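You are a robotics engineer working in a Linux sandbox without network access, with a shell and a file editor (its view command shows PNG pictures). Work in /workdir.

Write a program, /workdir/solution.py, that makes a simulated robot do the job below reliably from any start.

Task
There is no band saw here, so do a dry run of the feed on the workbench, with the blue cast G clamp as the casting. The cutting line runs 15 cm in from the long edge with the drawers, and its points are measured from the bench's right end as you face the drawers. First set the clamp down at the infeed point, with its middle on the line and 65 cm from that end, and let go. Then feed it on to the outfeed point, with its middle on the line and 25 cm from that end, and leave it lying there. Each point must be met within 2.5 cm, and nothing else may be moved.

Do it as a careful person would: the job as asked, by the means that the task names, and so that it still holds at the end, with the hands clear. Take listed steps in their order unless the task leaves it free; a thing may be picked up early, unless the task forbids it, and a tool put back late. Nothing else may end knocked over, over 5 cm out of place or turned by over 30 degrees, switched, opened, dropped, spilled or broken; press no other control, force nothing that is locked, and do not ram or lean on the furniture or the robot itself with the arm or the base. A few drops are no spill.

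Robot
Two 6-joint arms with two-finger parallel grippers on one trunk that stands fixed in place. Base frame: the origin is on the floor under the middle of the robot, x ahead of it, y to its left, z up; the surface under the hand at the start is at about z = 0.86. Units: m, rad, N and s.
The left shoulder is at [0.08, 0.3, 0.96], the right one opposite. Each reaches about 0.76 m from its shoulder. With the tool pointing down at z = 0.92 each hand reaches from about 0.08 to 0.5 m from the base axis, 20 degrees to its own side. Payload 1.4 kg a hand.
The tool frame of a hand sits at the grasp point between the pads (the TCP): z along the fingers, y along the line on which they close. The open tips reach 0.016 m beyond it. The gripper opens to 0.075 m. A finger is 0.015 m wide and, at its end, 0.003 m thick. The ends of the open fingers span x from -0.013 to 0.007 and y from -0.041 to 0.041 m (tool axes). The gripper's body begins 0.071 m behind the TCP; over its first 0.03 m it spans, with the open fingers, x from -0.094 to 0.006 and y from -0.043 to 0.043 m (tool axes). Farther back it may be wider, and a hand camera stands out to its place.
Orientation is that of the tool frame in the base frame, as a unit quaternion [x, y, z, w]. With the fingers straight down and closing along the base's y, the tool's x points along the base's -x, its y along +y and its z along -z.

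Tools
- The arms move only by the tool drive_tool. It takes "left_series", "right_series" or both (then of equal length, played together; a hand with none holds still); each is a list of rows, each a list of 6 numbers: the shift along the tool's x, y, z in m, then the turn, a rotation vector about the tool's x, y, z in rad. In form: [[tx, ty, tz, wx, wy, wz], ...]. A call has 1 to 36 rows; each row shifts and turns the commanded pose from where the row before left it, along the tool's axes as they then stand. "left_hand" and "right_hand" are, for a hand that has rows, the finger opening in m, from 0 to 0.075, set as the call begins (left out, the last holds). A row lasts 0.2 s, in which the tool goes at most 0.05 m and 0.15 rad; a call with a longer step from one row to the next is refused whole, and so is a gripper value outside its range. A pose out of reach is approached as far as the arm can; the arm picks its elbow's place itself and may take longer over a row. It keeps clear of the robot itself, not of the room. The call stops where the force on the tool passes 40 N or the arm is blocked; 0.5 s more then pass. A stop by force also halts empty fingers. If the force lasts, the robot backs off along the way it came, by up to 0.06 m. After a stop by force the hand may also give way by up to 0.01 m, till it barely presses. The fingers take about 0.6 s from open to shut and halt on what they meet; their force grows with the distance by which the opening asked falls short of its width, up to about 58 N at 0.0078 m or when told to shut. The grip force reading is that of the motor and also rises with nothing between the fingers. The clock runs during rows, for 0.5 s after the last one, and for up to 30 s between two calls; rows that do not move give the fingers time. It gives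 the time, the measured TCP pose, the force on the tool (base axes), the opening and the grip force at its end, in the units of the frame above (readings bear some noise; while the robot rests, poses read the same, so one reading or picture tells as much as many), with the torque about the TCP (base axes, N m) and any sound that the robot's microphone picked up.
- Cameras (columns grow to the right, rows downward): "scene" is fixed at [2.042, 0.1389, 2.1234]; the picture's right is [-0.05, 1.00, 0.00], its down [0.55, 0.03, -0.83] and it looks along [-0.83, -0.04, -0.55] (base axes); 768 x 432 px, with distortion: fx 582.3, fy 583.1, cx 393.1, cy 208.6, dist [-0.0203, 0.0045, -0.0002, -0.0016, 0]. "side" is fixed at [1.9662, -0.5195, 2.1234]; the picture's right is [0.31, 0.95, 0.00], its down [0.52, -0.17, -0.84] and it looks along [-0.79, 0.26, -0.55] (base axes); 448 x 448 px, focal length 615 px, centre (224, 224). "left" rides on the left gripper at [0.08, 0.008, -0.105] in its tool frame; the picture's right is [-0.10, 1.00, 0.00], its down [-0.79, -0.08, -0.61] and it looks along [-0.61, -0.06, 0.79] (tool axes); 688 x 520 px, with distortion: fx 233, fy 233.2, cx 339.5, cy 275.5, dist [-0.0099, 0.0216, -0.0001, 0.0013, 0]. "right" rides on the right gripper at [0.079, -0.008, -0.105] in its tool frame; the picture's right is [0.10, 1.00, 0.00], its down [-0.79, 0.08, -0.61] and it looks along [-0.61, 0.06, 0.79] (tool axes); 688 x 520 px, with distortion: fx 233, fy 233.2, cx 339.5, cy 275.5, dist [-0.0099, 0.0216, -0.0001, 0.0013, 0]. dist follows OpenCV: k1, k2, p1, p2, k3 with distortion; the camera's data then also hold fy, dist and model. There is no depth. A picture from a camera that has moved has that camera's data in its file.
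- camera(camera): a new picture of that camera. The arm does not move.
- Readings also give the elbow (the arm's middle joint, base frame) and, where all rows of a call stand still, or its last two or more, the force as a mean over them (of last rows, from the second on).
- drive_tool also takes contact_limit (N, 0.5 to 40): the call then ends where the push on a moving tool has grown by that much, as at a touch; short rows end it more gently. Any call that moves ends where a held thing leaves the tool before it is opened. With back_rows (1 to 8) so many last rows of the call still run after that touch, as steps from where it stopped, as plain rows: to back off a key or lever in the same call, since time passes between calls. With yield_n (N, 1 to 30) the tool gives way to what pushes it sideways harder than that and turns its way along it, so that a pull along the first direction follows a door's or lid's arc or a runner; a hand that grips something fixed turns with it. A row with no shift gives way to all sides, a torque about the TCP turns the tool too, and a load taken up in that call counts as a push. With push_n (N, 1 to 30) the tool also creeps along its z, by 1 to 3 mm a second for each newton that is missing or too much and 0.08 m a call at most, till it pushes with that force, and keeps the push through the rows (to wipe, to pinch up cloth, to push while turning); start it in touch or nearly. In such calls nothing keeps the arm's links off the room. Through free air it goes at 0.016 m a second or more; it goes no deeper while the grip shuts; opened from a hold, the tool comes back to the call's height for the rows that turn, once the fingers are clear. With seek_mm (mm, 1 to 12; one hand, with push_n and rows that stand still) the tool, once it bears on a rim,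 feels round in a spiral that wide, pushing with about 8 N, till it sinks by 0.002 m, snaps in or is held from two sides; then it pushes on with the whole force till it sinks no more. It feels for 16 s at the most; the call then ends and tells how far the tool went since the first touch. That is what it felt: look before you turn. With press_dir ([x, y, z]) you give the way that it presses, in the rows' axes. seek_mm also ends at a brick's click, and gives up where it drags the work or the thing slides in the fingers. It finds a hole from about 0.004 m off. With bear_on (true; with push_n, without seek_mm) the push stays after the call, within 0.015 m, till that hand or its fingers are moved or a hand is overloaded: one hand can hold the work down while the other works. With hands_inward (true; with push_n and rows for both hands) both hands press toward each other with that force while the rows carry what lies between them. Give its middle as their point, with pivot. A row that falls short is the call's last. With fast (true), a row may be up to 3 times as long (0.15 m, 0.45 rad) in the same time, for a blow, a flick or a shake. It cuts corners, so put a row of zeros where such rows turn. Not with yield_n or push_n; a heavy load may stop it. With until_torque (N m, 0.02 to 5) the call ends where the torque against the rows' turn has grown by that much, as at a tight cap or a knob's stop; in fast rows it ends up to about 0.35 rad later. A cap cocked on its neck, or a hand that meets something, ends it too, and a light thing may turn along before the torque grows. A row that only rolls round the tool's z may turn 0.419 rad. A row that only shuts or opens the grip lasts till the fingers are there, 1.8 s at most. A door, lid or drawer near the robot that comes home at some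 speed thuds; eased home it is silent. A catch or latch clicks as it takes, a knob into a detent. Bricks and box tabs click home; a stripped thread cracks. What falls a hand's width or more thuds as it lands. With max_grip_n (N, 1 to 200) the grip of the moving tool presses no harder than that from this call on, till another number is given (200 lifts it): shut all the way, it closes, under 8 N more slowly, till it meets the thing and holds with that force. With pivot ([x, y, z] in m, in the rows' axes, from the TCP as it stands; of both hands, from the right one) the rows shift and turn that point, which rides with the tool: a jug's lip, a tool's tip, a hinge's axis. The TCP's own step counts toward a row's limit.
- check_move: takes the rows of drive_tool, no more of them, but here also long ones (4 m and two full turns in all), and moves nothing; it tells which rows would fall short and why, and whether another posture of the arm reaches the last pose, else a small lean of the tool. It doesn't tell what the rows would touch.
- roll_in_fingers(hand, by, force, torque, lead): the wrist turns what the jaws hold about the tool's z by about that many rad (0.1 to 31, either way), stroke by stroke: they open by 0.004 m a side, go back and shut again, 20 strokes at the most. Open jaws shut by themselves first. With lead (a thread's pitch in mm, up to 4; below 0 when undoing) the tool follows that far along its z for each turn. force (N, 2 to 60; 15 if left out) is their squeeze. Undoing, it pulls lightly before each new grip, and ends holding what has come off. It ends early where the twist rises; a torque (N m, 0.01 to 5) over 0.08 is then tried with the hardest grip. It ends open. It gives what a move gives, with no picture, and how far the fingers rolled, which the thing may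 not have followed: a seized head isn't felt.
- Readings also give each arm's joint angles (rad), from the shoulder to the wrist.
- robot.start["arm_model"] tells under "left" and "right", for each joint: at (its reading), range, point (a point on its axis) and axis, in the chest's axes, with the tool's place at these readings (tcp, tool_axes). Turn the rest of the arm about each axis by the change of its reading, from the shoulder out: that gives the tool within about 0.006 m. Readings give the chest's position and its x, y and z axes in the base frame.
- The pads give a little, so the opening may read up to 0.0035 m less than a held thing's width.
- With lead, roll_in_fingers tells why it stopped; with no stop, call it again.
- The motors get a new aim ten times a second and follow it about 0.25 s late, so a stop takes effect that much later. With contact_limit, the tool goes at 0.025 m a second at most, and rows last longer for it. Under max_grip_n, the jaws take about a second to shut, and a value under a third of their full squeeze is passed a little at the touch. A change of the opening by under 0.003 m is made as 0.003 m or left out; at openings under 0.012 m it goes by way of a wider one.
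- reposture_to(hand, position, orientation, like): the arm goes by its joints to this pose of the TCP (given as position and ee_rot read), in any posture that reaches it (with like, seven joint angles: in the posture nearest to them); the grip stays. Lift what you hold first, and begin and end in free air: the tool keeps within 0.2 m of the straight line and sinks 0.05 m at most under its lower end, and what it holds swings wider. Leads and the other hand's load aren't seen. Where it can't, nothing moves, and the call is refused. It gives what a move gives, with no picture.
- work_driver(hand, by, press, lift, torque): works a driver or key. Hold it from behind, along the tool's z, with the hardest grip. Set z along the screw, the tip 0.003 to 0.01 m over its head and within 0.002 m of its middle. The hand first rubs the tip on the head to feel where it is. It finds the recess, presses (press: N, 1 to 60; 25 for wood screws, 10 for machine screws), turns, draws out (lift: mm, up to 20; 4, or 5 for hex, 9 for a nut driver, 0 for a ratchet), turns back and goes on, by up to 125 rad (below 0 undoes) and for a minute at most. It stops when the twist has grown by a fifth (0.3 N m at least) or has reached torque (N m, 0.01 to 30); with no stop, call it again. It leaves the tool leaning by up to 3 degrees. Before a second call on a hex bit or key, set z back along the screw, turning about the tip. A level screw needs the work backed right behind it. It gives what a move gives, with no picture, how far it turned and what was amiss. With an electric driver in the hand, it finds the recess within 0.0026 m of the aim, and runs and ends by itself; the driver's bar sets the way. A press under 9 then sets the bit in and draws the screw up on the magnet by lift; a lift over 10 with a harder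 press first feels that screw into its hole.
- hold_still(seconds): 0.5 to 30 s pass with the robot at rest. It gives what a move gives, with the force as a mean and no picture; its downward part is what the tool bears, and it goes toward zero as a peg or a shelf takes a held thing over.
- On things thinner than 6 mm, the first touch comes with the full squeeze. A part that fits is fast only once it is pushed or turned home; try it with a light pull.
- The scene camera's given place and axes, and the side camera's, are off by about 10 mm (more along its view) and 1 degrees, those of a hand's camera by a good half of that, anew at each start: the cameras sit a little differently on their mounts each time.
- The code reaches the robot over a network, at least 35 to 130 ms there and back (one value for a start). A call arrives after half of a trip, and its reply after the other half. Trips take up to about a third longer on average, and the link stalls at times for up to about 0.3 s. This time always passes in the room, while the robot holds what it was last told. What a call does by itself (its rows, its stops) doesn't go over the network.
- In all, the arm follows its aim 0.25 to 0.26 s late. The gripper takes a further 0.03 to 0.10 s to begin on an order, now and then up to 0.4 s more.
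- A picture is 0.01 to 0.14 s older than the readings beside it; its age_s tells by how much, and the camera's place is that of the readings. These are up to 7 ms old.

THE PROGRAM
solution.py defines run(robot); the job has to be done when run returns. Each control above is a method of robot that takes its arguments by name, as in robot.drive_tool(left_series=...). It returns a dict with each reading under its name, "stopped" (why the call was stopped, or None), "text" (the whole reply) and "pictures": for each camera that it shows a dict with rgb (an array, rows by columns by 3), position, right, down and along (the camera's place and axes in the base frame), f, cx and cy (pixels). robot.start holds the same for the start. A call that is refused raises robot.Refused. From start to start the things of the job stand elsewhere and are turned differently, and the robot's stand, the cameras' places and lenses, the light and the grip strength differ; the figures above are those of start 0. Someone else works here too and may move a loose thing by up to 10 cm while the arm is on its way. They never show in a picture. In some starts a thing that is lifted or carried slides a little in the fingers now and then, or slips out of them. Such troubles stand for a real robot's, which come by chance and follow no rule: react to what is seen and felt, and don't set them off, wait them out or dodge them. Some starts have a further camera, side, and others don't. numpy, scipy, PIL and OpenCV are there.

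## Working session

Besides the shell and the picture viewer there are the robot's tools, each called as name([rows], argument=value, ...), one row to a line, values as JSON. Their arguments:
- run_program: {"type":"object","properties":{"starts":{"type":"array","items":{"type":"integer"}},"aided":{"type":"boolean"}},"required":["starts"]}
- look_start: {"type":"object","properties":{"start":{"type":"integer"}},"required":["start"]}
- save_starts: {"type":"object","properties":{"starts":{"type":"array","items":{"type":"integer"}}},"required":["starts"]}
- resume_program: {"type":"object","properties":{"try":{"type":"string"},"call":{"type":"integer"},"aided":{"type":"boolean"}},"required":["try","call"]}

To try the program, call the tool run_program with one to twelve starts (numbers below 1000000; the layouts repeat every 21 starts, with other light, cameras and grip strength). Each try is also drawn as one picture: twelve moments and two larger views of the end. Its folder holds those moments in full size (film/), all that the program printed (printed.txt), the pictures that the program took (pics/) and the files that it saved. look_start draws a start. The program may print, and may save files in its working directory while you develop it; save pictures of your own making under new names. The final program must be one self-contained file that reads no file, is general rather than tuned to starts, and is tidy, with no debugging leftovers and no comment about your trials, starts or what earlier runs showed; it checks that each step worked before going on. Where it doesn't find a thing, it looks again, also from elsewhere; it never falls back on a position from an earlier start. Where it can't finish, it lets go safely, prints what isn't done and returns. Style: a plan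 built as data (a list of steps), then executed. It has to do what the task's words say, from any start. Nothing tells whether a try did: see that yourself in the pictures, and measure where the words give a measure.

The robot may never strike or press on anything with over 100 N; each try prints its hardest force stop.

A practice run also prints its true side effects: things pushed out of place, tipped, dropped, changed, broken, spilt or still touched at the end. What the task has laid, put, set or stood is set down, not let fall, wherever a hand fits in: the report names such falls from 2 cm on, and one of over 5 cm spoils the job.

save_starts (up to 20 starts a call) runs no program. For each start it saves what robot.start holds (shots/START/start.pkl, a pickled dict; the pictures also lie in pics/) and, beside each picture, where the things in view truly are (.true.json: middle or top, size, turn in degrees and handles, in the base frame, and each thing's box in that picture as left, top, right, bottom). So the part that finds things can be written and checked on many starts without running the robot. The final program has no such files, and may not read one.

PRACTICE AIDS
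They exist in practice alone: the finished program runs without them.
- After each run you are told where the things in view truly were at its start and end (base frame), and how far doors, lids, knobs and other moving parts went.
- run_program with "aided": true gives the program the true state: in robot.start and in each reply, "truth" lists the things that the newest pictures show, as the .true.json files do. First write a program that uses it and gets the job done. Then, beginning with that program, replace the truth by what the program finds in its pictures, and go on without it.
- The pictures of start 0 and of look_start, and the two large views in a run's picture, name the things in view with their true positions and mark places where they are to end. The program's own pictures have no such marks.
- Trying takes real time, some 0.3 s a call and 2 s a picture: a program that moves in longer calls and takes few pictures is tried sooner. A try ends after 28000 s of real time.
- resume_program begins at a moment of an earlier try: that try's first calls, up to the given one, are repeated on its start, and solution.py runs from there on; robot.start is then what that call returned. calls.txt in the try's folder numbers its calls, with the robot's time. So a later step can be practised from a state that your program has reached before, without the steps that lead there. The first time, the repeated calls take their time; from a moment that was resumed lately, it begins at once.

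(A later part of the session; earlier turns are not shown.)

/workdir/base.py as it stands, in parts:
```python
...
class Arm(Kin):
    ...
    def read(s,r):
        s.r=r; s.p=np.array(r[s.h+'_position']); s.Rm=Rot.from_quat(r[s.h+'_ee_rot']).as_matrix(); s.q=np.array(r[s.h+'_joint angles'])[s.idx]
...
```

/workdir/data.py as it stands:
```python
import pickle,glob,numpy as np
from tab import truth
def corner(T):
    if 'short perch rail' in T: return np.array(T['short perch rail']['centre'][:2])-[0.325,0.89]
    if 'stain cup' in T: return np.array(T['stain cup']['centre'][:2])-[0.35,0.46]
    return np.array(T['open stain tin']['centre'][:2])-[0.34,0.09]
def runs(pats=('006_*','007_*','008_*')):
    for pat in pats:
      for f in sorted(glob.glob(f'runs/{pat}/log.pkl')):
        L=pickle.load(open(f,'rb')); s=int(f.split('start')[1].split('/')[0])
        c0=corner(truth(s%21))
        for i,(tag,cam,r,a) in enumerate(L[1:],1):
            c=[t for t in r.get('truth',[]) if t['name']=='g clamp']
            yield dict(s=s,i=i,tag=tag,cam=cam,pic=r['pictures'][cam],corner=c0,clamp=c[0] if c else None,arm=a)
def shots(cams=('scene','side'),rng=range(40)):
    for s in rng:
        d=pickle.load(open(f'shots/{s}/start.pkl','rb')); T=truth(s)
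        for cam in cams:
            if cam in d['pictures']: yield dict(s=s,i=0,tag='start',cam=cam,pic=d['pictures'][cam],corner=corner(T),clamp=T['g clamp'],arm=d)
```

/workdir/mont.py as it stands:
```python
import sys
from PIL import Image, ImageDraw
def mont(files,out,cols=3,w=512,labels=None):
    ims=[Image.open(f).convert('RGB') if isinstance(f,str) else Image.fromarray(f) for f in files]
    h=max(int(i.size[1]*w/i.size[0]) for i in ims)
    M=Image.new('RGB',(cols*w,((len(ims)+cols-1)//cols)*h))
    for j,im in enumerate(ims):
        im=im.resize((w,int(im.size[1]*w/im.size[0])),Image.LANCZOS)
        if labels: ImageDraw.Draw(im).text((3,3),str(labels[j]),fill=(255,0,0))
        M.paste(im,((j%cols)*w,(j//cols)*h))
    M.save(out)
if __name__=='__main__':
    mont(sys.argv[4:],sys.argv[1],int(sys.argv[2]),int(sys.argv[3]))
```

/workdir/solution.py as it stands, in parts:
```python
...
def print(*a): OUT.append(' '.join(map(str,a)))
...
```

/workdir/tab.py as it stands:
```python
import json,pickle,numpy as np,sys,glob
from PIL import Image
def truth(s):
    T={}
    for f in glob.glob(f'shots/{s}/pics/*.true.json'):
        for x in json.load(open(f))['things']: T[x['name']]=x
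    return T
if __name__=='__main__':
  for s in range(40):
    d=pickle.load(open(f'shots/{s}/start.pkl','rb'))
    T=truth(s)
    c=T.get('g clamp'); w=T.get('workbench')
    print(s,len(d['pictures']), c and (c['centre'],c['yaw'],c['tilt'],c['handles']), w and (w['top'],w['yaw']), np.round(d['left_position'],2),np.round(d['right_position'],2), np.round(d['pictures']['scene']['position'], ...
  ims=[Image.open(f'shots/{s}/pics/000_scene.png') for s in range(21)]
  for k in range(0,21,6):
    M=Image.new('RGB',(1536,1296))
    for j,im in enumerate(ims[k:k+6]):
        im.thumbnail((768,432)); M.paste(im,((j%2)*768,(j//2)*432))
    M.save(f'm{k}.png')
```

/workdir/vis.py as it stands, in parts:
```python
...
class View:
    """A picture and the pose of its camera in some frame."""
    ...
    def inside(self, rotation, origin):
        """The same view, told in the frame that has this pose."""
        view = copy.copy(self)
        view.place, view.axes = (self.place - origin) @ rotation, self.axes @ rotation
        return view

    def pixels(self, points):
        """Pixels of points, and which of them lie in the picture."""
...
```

View /workdir/a.png

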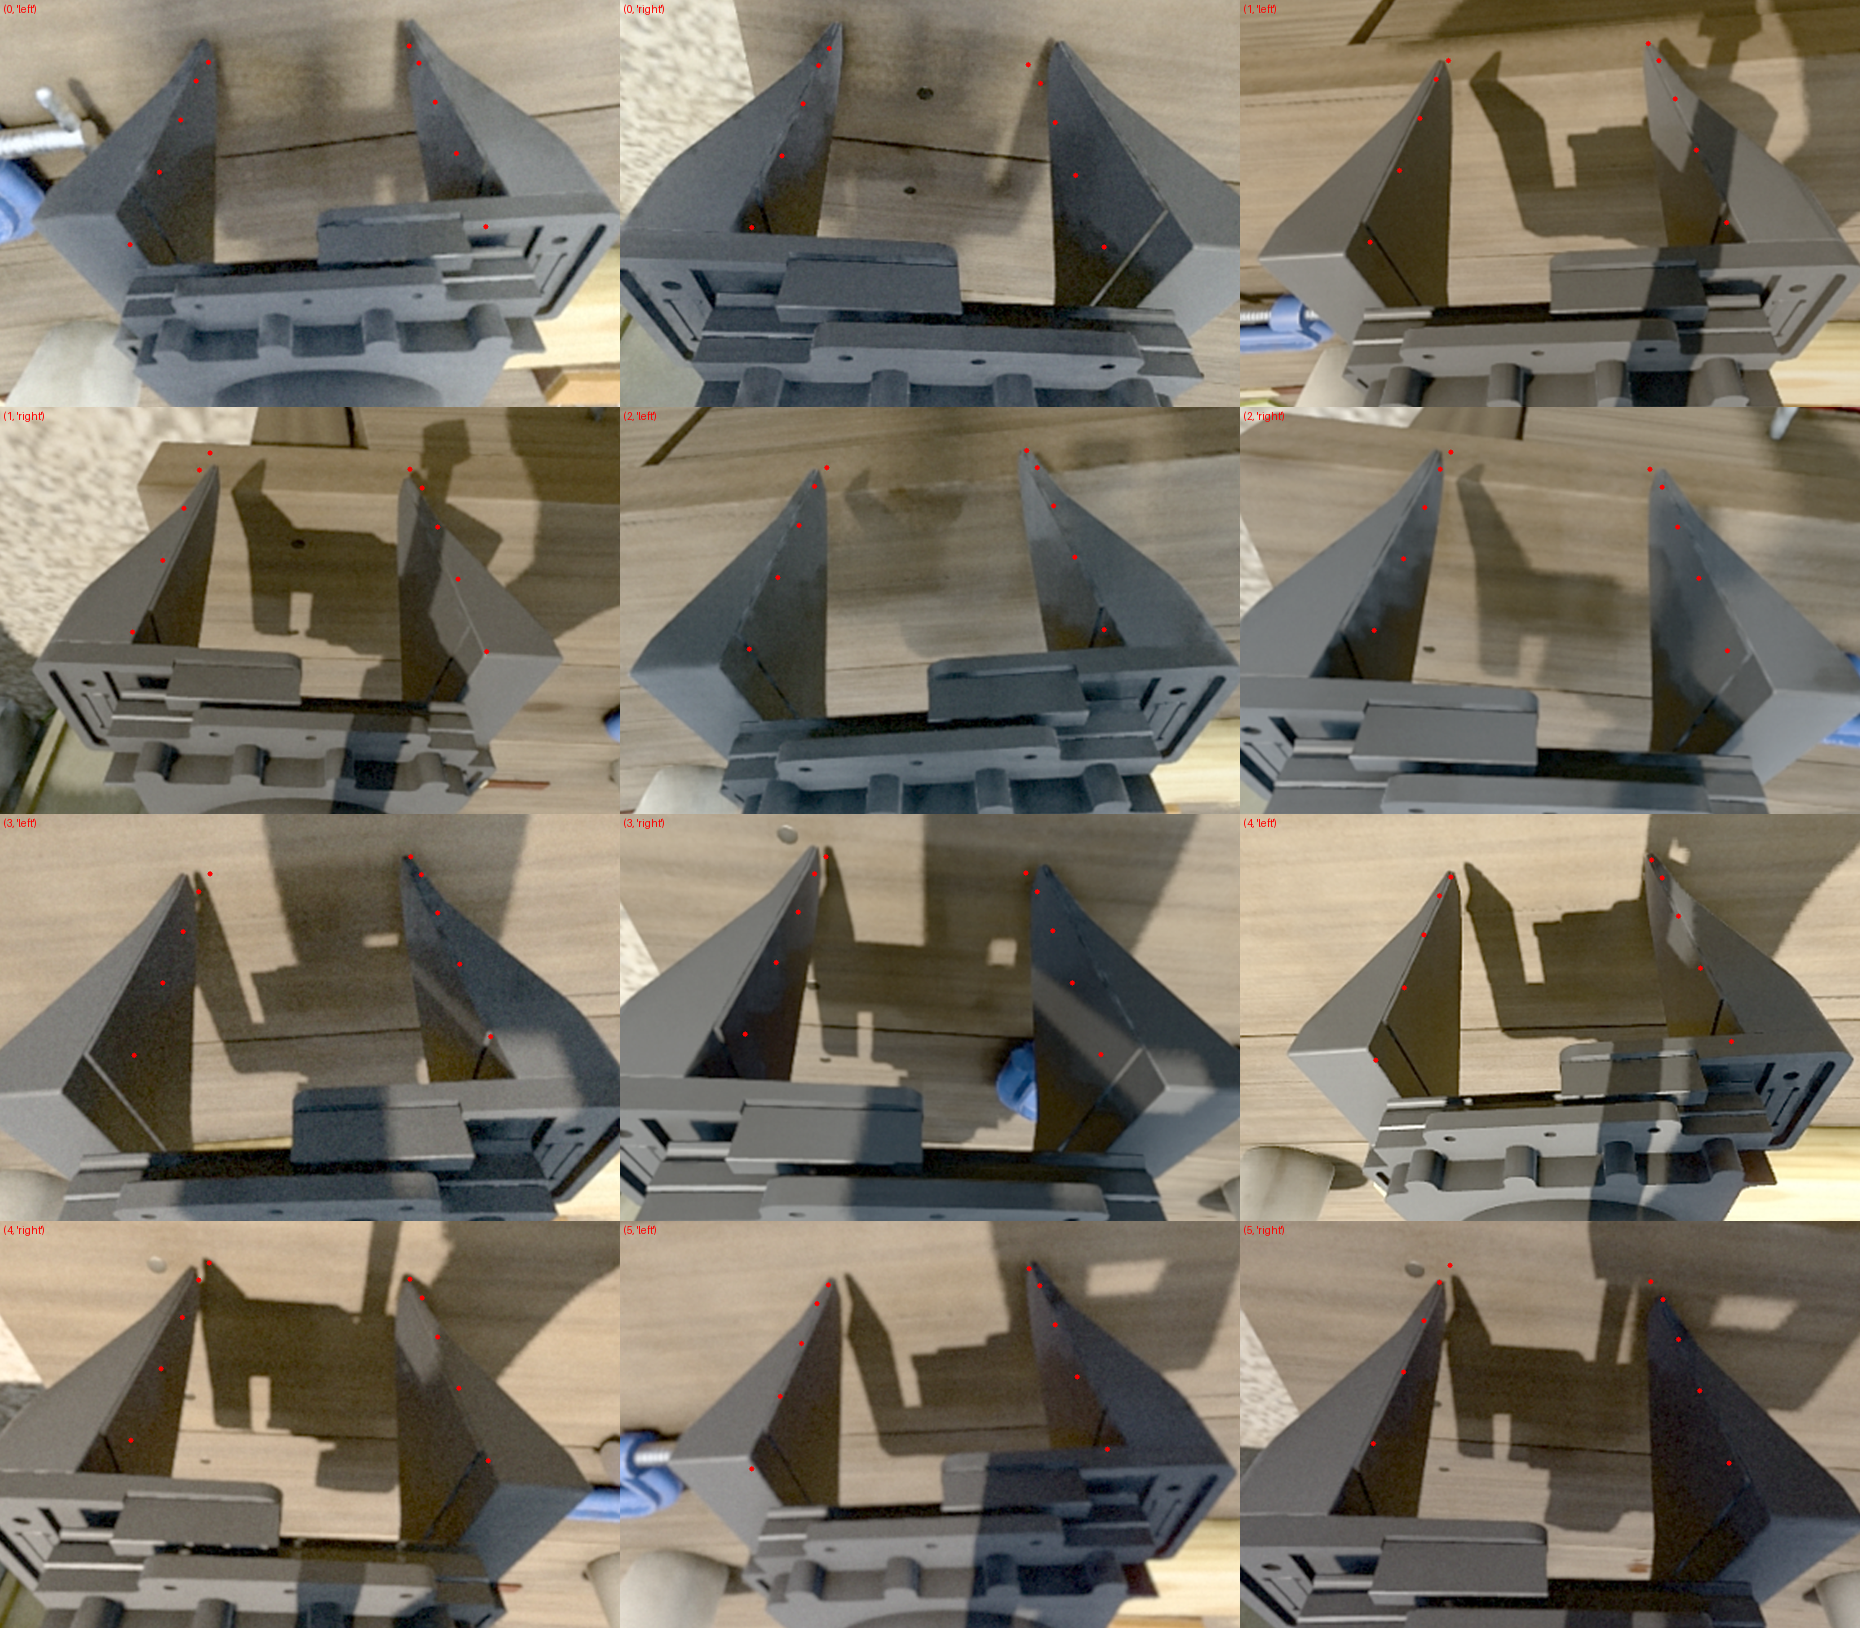

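```bash
cd /workdir; cat > t6.py <<'EOF'
import data,numpy as np,cv2,sys
from vis import *
from mont import mont
np.set_printoptions(suppress=True,linewidth=200,precision=4)
OUT=np.array([[0.003,0.003,0.014],[0.007,0.005,-0.002],[0.009,0.010,-0.018],[0.012,0.019,-0.034],[0.014,0.026,-0.046]])
INN=np.array([[-0.006,0,0.014],[-0.013,0,0.0],[-0.022,0,-0.018],[-0.032,0,-0.036]])
def dense(P,n=4): return np.concatenate([np.linspace(a,b,n,endpoint=False) for a,b in zip(P,P[1:])])
def feat(v):
    L=np.log(cv2.GaussianBlur(v.rgb.astype(np.float32),(0,0),0.7)+10)
    return L[...,0]-L[...,2]+0.15*L[...,1]
def outline(w):
    P=[];N=[]
    for s in(-1,1):
        for E,k in((OUT,1),(INN,-1)):
            p=(dense(E)+[0,w/2,0])*[1,s,1];P.append(p);N.append(np.tile([0,s*k,0],(len(p),1)))
    return np.concatenate(P),np.concatenate(N)
def contrast(v,f,P,N):
    def at(Q):
        u,w,_=v.pixels(Q); return ndimage.map_coordinates(f,[w,u],order=1,mode='nearest')
    return np.tanh((at(P+0.001*N)-at(P-0.001*N))/0.3)
def calib(v,f,w):
    P,N=outline(w); best=np.zeros(3)
    for span,n in((0.012,13),(0.002,9)):
        g=np.linspace(-span,span,n); G=best+np.stack(np.meshgrid(g,g,1.7*g),-1).reshape(-1,3)
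        sc=contrast(v,f,P-(G@v.axes)[:,None],N).mean(1)
        best=G[sc.argmax()]
    return best,sc.max()
D=[]
for d in data.shots(('left','right')):
    a=d['arm'];c=d['cam'];R=Rotation.from_quat(a[c+'_ee_rot']).as_matrix()
    v=View(d['pic']).inside(R,np.array(a[c+'_position'])); D.append((d,v,feat(v),a[c+'_grip_width']))
for it in range(5):
    res=[calib(v,f,w) for d,v,f,w in D]; O=np.array([r[0] for r in res]); S=np.array([r[1] for r in res])
    print(it,'mean',O.mean(0)*1000,'sd',O.std(0)*1000,'score',S.mean(),S.min())
    m=O.mean(0); off=[o@v.axes for o,(d,v,f,w) in zip(O,D)]
    mm=np.mean(off,0)*[1,0,1]
    def total():
        return np.mean([contrast(v,f,outline(w)[0]-o,outline(w)[1]).mean() for o,(d,v,f,w) in zip(off,D)])
    for rep in range(2):
      for E,ax in((OUT,1),(INN,0)):
        for i in range(len(E)):
            b=E[i,ax];sc=[]
            ds=np.linspace(-0.003,0.003,13)
            for dd in ds: E[i,ax]=b+dd; sc.append(total())
            E[i,ax]=b+ds[np.argmax(sc)]
    print(OUT.tolist(),INN.tolist(),mm)
ims=[];lab=[]
for j in list(np.argsort(S)[:8])+[0,1,2,3]:
    d,v,f,w=D[j]; im=cv2.resize((255*(d['pic']['rgb']/255)**0.6).astype(np.uint8),None,fx=2,fy=2,interpolation=cv2.INTER_CUBIC)
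    u,ww,_=v.pixels(np.r_[outline(w)[0],[[0.003,0.039,0.016],[0.003,-0.039,0.016]]]-off[j])
    for p in zip(u,ww): cv2.circle(im,(int(p[0]*2+1),int(p[1]*2+1)),2,(255,0,0),-1)
    ims.append(im[440:840,360:1000]);lab.append((d['s'],d['cam'],(O[j]*1000).round(1),S[j].round(2)))
mont(ims,'a.png',3,620,lab)
EOF
time python3 t6.py
```

```text
0 mean [ 0.9938 -0.4625  0.3931] sd [3.7836 5.0903 8.5106] score 0.38919252 0.23822244
[[0.003, 0.006, 0.014], [0.007, 0.005000000000000001, -0.002], [0.009, 0.006500000000000001, -0.018], [0.012, 0.013000000000000001, -0.034], [0.014, 0.024999999999999998, -0.046]] [[-0.0035000000000000005, 0.0, 0.014], [-0.013999999999999999, 0.0, 0.0], [-0.0225, 0.0, -0.018], [-0.0315, 0.0, -0.036]] [0.0001 0.     0.0006]
1 mean [ 0.7875  0.7375 -2.1463] sd [3.7764 3.8762 6.6672] score 0.55254704 0.34967846
[[0.003, 0.006, 0.014], [0.007, 0.005500000000000001, -0.002], [0.009, 0.007000000000000001, -0.018], [0.012, 0.010000000000000002, -0.034], [0.014, 0.019, -0.046]] [[-0.0015000000000000005, 0.0, 0.014], [-0.013999999999999999, 0.0, 0.0], [-0.0225, 0.0, -0.018], [-0.0315, 0.0, -0.036]] [ 0.0007  0.     -0.0022]
2 mean [ 0.725   0.875  -2.7519] sd [3.6537 3.6747 7.0199] score 0.61214876 0.3830809
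[[0.003, 0.006, 0.014], [0.007, 0.005500000000000001, -0.002], [0.009, 0.007000000000000001, -0.018], [0.012, 0.010000000000000002, -0.034], [0.014, 0.0135, -0.046]] [[-0.0015000000000000005, 0.0, 0.014], [-0.013499999999999998, 0.0, 0.0], [-0.022, 0.0, -0.018], [-0.0315, 0.0, -0.036]] [ 0.001   0.     -0.0027]
3 mean [ 0.725   1.1    -3.1025] sd [3.6271 3.5789 7.185 ] score 0.6605885 0.4255406
[[0.003, 0.006, 0.014], [0.007, 0.005500000000000001, -0.002], [0.009, 0.007000000000000001, -0.018], [0.012, 0.010000000000000002, -0.034], [0.014, 0.013, -0.046]] [[-0.0015000000000000005, 0.0, 0.014], [-0.012999999999999998, 0.0, 0.0], [-0.022, 0.0, -0.018], [-0.031, 0.0, -0.036]] [ 0.001   0.     -0.0031]
4 mean [ 0.7313  1.2313 -3.2725] sd [3.6349 3.5425 7.2026] score 0.66299963 0.42939356
[[0.003, 0.006, 0.014], [0.007, 0.005500000000000001, -0.002], [0.009, 0.007000000000000001, -0.018], [0.012, 0.010000000000000002, -0.034], [0.014, 0.013, -0.046]] [[-0.0010000000000000005, 0.0, 0.014], [-0.012999999999999998, 0.0, 0.0], [-0.022, 0.0, -0.018], [-0.0305, 0.0, -0.036]] [ 0.001   0.     -0.0033]
real	0m48.754s
user	0m46.495s
sys	0m2.407s
```

View /workdir/a.png

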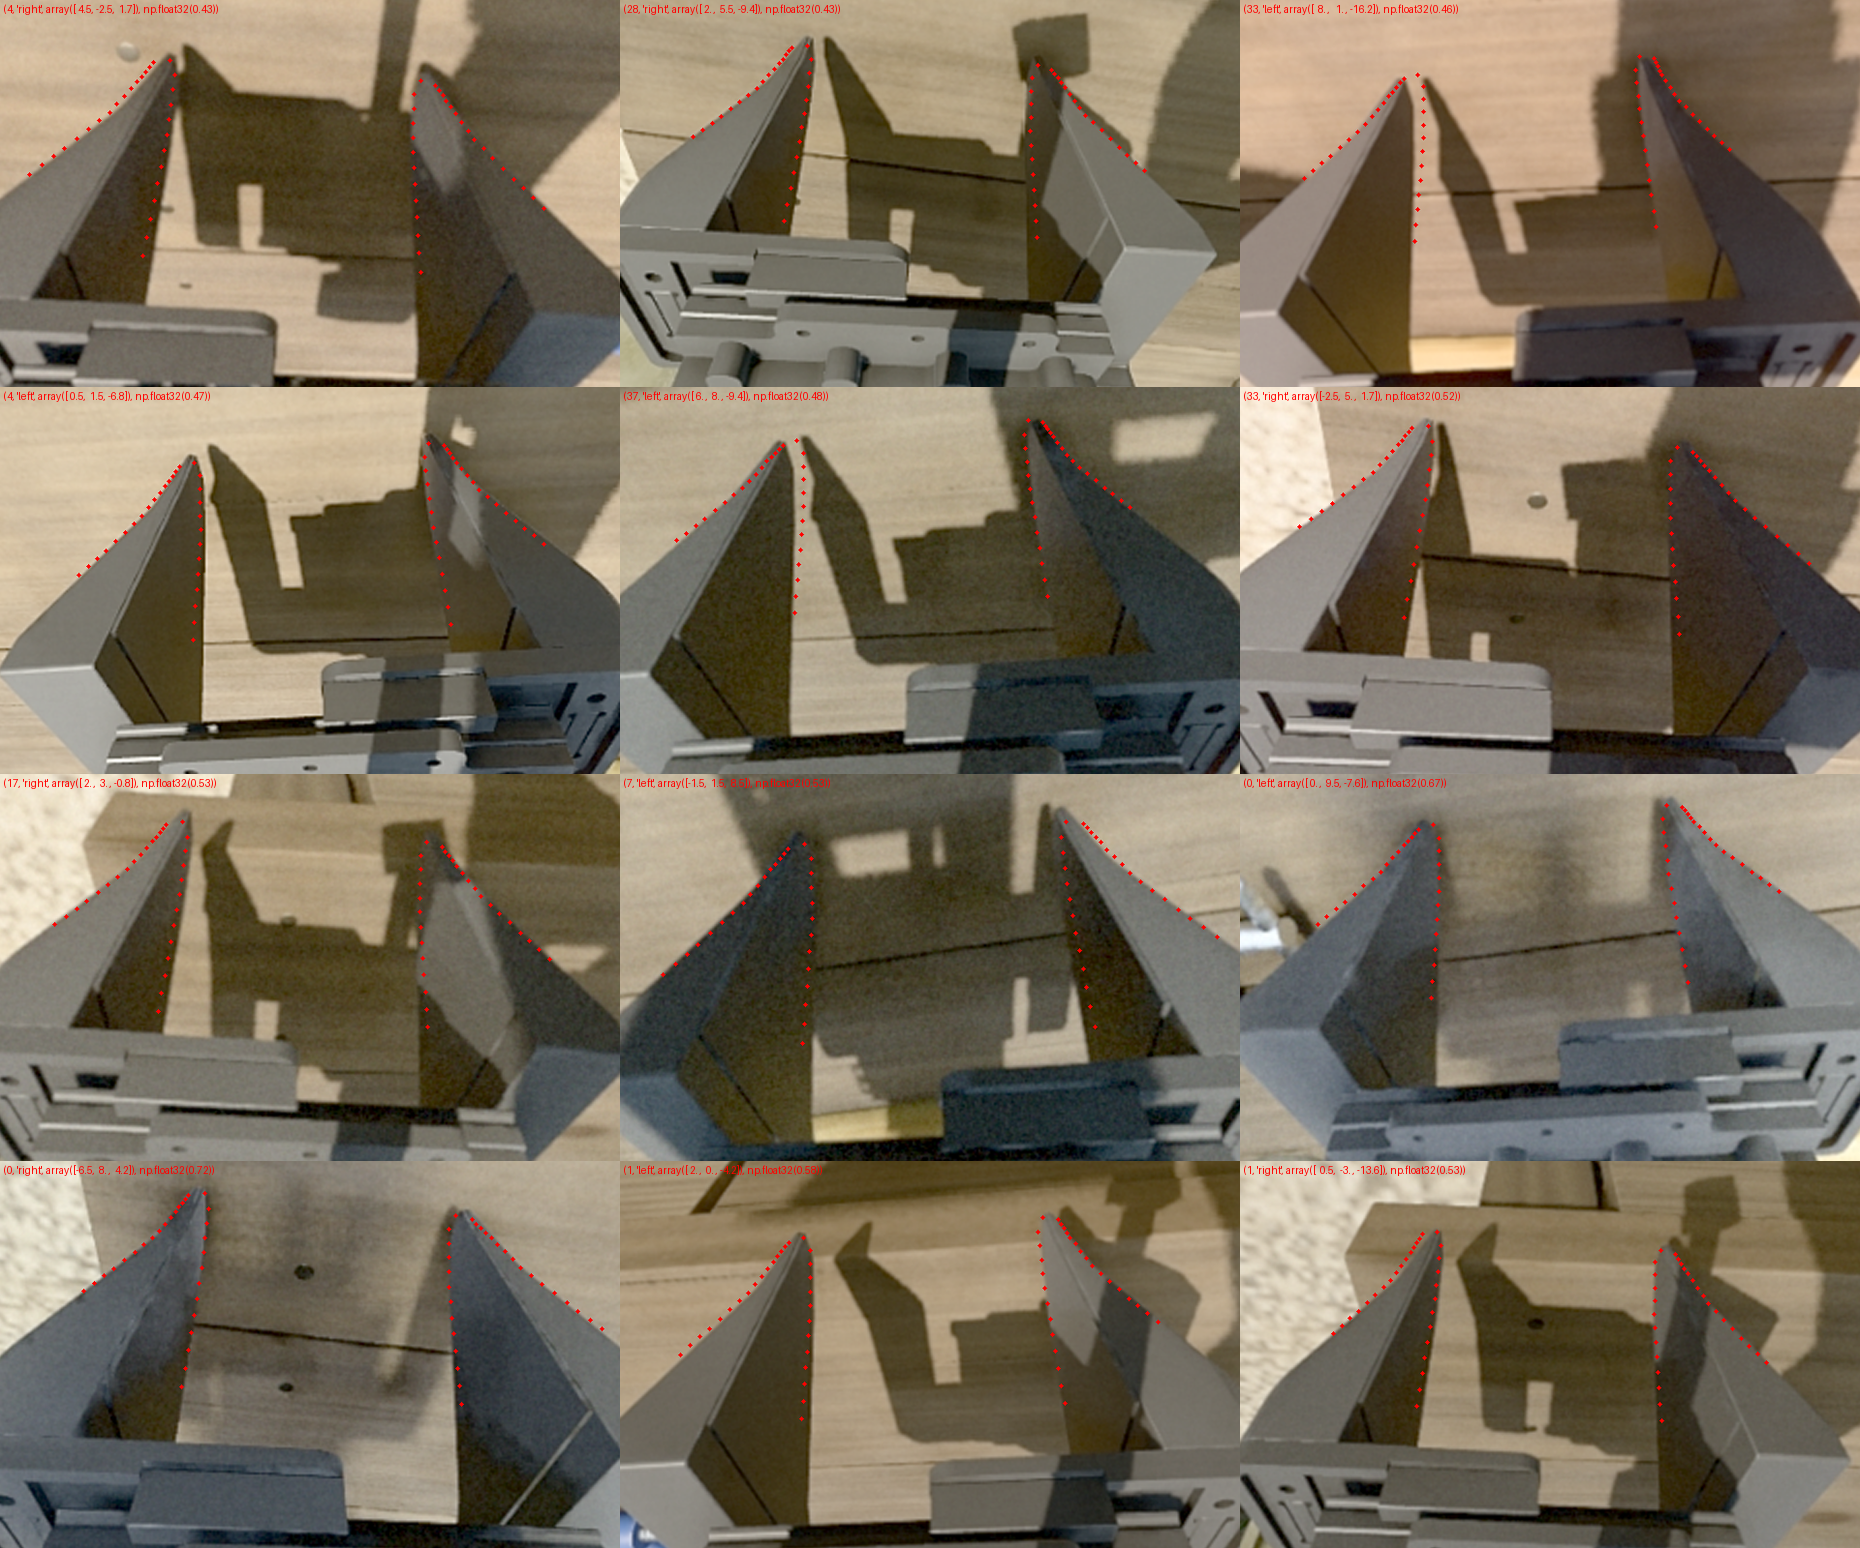

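```bash
cd /workdir; python3 - <<'EOF'
s=open('t6.py').read()
s=s.replace("OUT=np.array([[0.003,0.003,0.014],[0.007,0.005,-0.002],[0.009,0.010,-0.018],[0.012,0.019,-0.034],[0.014,0.026,-0.046]])","OUT=np.array([[0.003,0.004,0.014],[0.006,0.005,-0.002],[0.008,0.007,-0.018],[0.011,0.010,-0.034],[0.013,0.013,-0.046]])")
s=s.replace("[[-0.006,0,0.014],[-0.013,0,0.0],[-0.022,0,-0.018],[-0.032,0,-0.036]]","[[-0.005,0,0.014],[-0.014,0,0.0],[-0.023,0,-0.018],[-0.032,0,-0.036]]")
s=s.replace("    return L[...,0]-L[...,2]+0.15*L[...,1]","    return np.stack([L[...,0]-L[...,2],L[...,1]])")
s=s.replace("return ndimage.map_coordinates(f,[w,u],order=1,mode='nearest')","return np.array([ndimage.map_coordinates(g,[w,u],order=1,mode='nearest') for g in f])")
s=s.replace("    return np.tanh((at(P+0.001*N)-at(P-0.001*N))/0.3)","    warm,light=at(P+0.0008*N)-at(P-0.0008*N)\n    return np.tanh(warm/0.25)+np.tanh(np.maximum(light,-0.3*light)/0.4)")
s=s.replace("    def total():","    off=[o-mm for o in off]; OUT-=mm; INN-=mm\n    def total():")
s=s.replace("print(OUT.tolist(),INN.tolist(),mm)","print(OUT.round(4).tolist(),INN.round(4).tolist(),mm)")
s=s.replace("ims=[];lab=[]","res=[calib(v,f,w) for d,v,f,w in D]; O=np.array([r[0] for r in res]); off=[o@v.axes for o,(d,v,f,w) in zip(O,D)]\nims=[];lab=[]")
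s=s.replace("list(np.argsort(S)[:8])+[0,1,2,3]","list(np.argsort(S)[:6])+[66,74,0,1,2,3]")
open('t6.py','w').write(s)
EOF
time python3 t6.py
```

```text
0 mean [ 0.6562  2.15   -2.6562] sd [3.5887 3.6558 7.2105] score 1.0595915 0.7806602
[[0.0031, 0.005, 0.0174], [0.0061, 0.005, 0.0014], [0.0081, 0.007, -0.0146], [0.0111, 0.01, -0.0306], [0.0131, 0.013, -0.0426]] [[-0.0024, 0.0, 0.0174], [-0.0139, 0.0, 0.0034], [-0.0234, 0.0, -0.0146], [-0.0334, 0.0, -0.0326]] [-0.0001  0.     -0.0034]
1 mean [ 0.6875 -0.0125 -0.1594] sd [3.6197 3.5873 6.9278] score 1.0934931 0.82325804
[[0.003, 0.0055, 0.0175], [0.006, 0.005, 0.0015], [0.008, 0.007, -0.0145], [0.011, 0.01, -0.0305], [0.013, 0.013, -0.0425]] [[-0.0015, 0.0, 0.0175], [-0.014, 0.0, 0.0035], [-0.0235, 0.0, -0.0145], [-0.0335, 0.0, -0.0325]] [ 0.0001  0.     -0.0001]
2 mean [ 0.6625  0.0625 -0.3187] sd [3.5923 3.6249 7.093 ] score 1.094832 0.8135705
[[0.0028, 0.0055, 0.0178], [0.0058, 0.0055, 0.0018], [0.0078, 0.007, -0.0142], [0.0108, 0.01, -0.0302], [0.0128, 0.013, -0.0422]] [[-0.0017, 0.0, 0.0178], [-0.0142, 0.0, 0.0038], [-0.0237, 0.0, -0.0142], [-0.0337, 0.0, -0.0322]] [ 0.0001  0.     -0.0003]
3 mean [ 0.6625 -0.0062 -0.2762] sd [3.5958 3.6068 6.9352] score 1.0999861 0.7979871
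[[0.0027, 0.0055, 0.018], [0.0057, 0.0055, 0.002], [0.0077, 0.007, -0.014], [0.0107, 0.01, -0.03], [0.0127, 0.013, -0.042]] [[-0.0018, 0.0, 0.018], [-0.0138, 0.0, 0.004], [-0.0238, 0.0, -0.014], [-0.0338, 0.0, -0.032]] [ 0.0002  0.     -0.0002]
4 mean [ 0.6438  0.0438 -0.1275] sd [3.6152 3.6178 6.9095] score 1.1001765 0.79809284
[[0.0026, 0.0055, 0.0182], [0.0056, 0.0055, 0.0022], [0.0076, 0.007, -0.0138], [0.0106, 0.01, -0.0298], [0.0126, 0.013, -0.0418]] [[-0.0014, 0.0, 0.0182], [-0.0139, 0.0, 0.0042], [-0.0239, 0.0, -0.0138], [-0.0339, 0.0, -0.0318]] [ 0.      0.     -0.0001]
real	0m54.737s
user	0m52.250s
sys	0m2.674s
```

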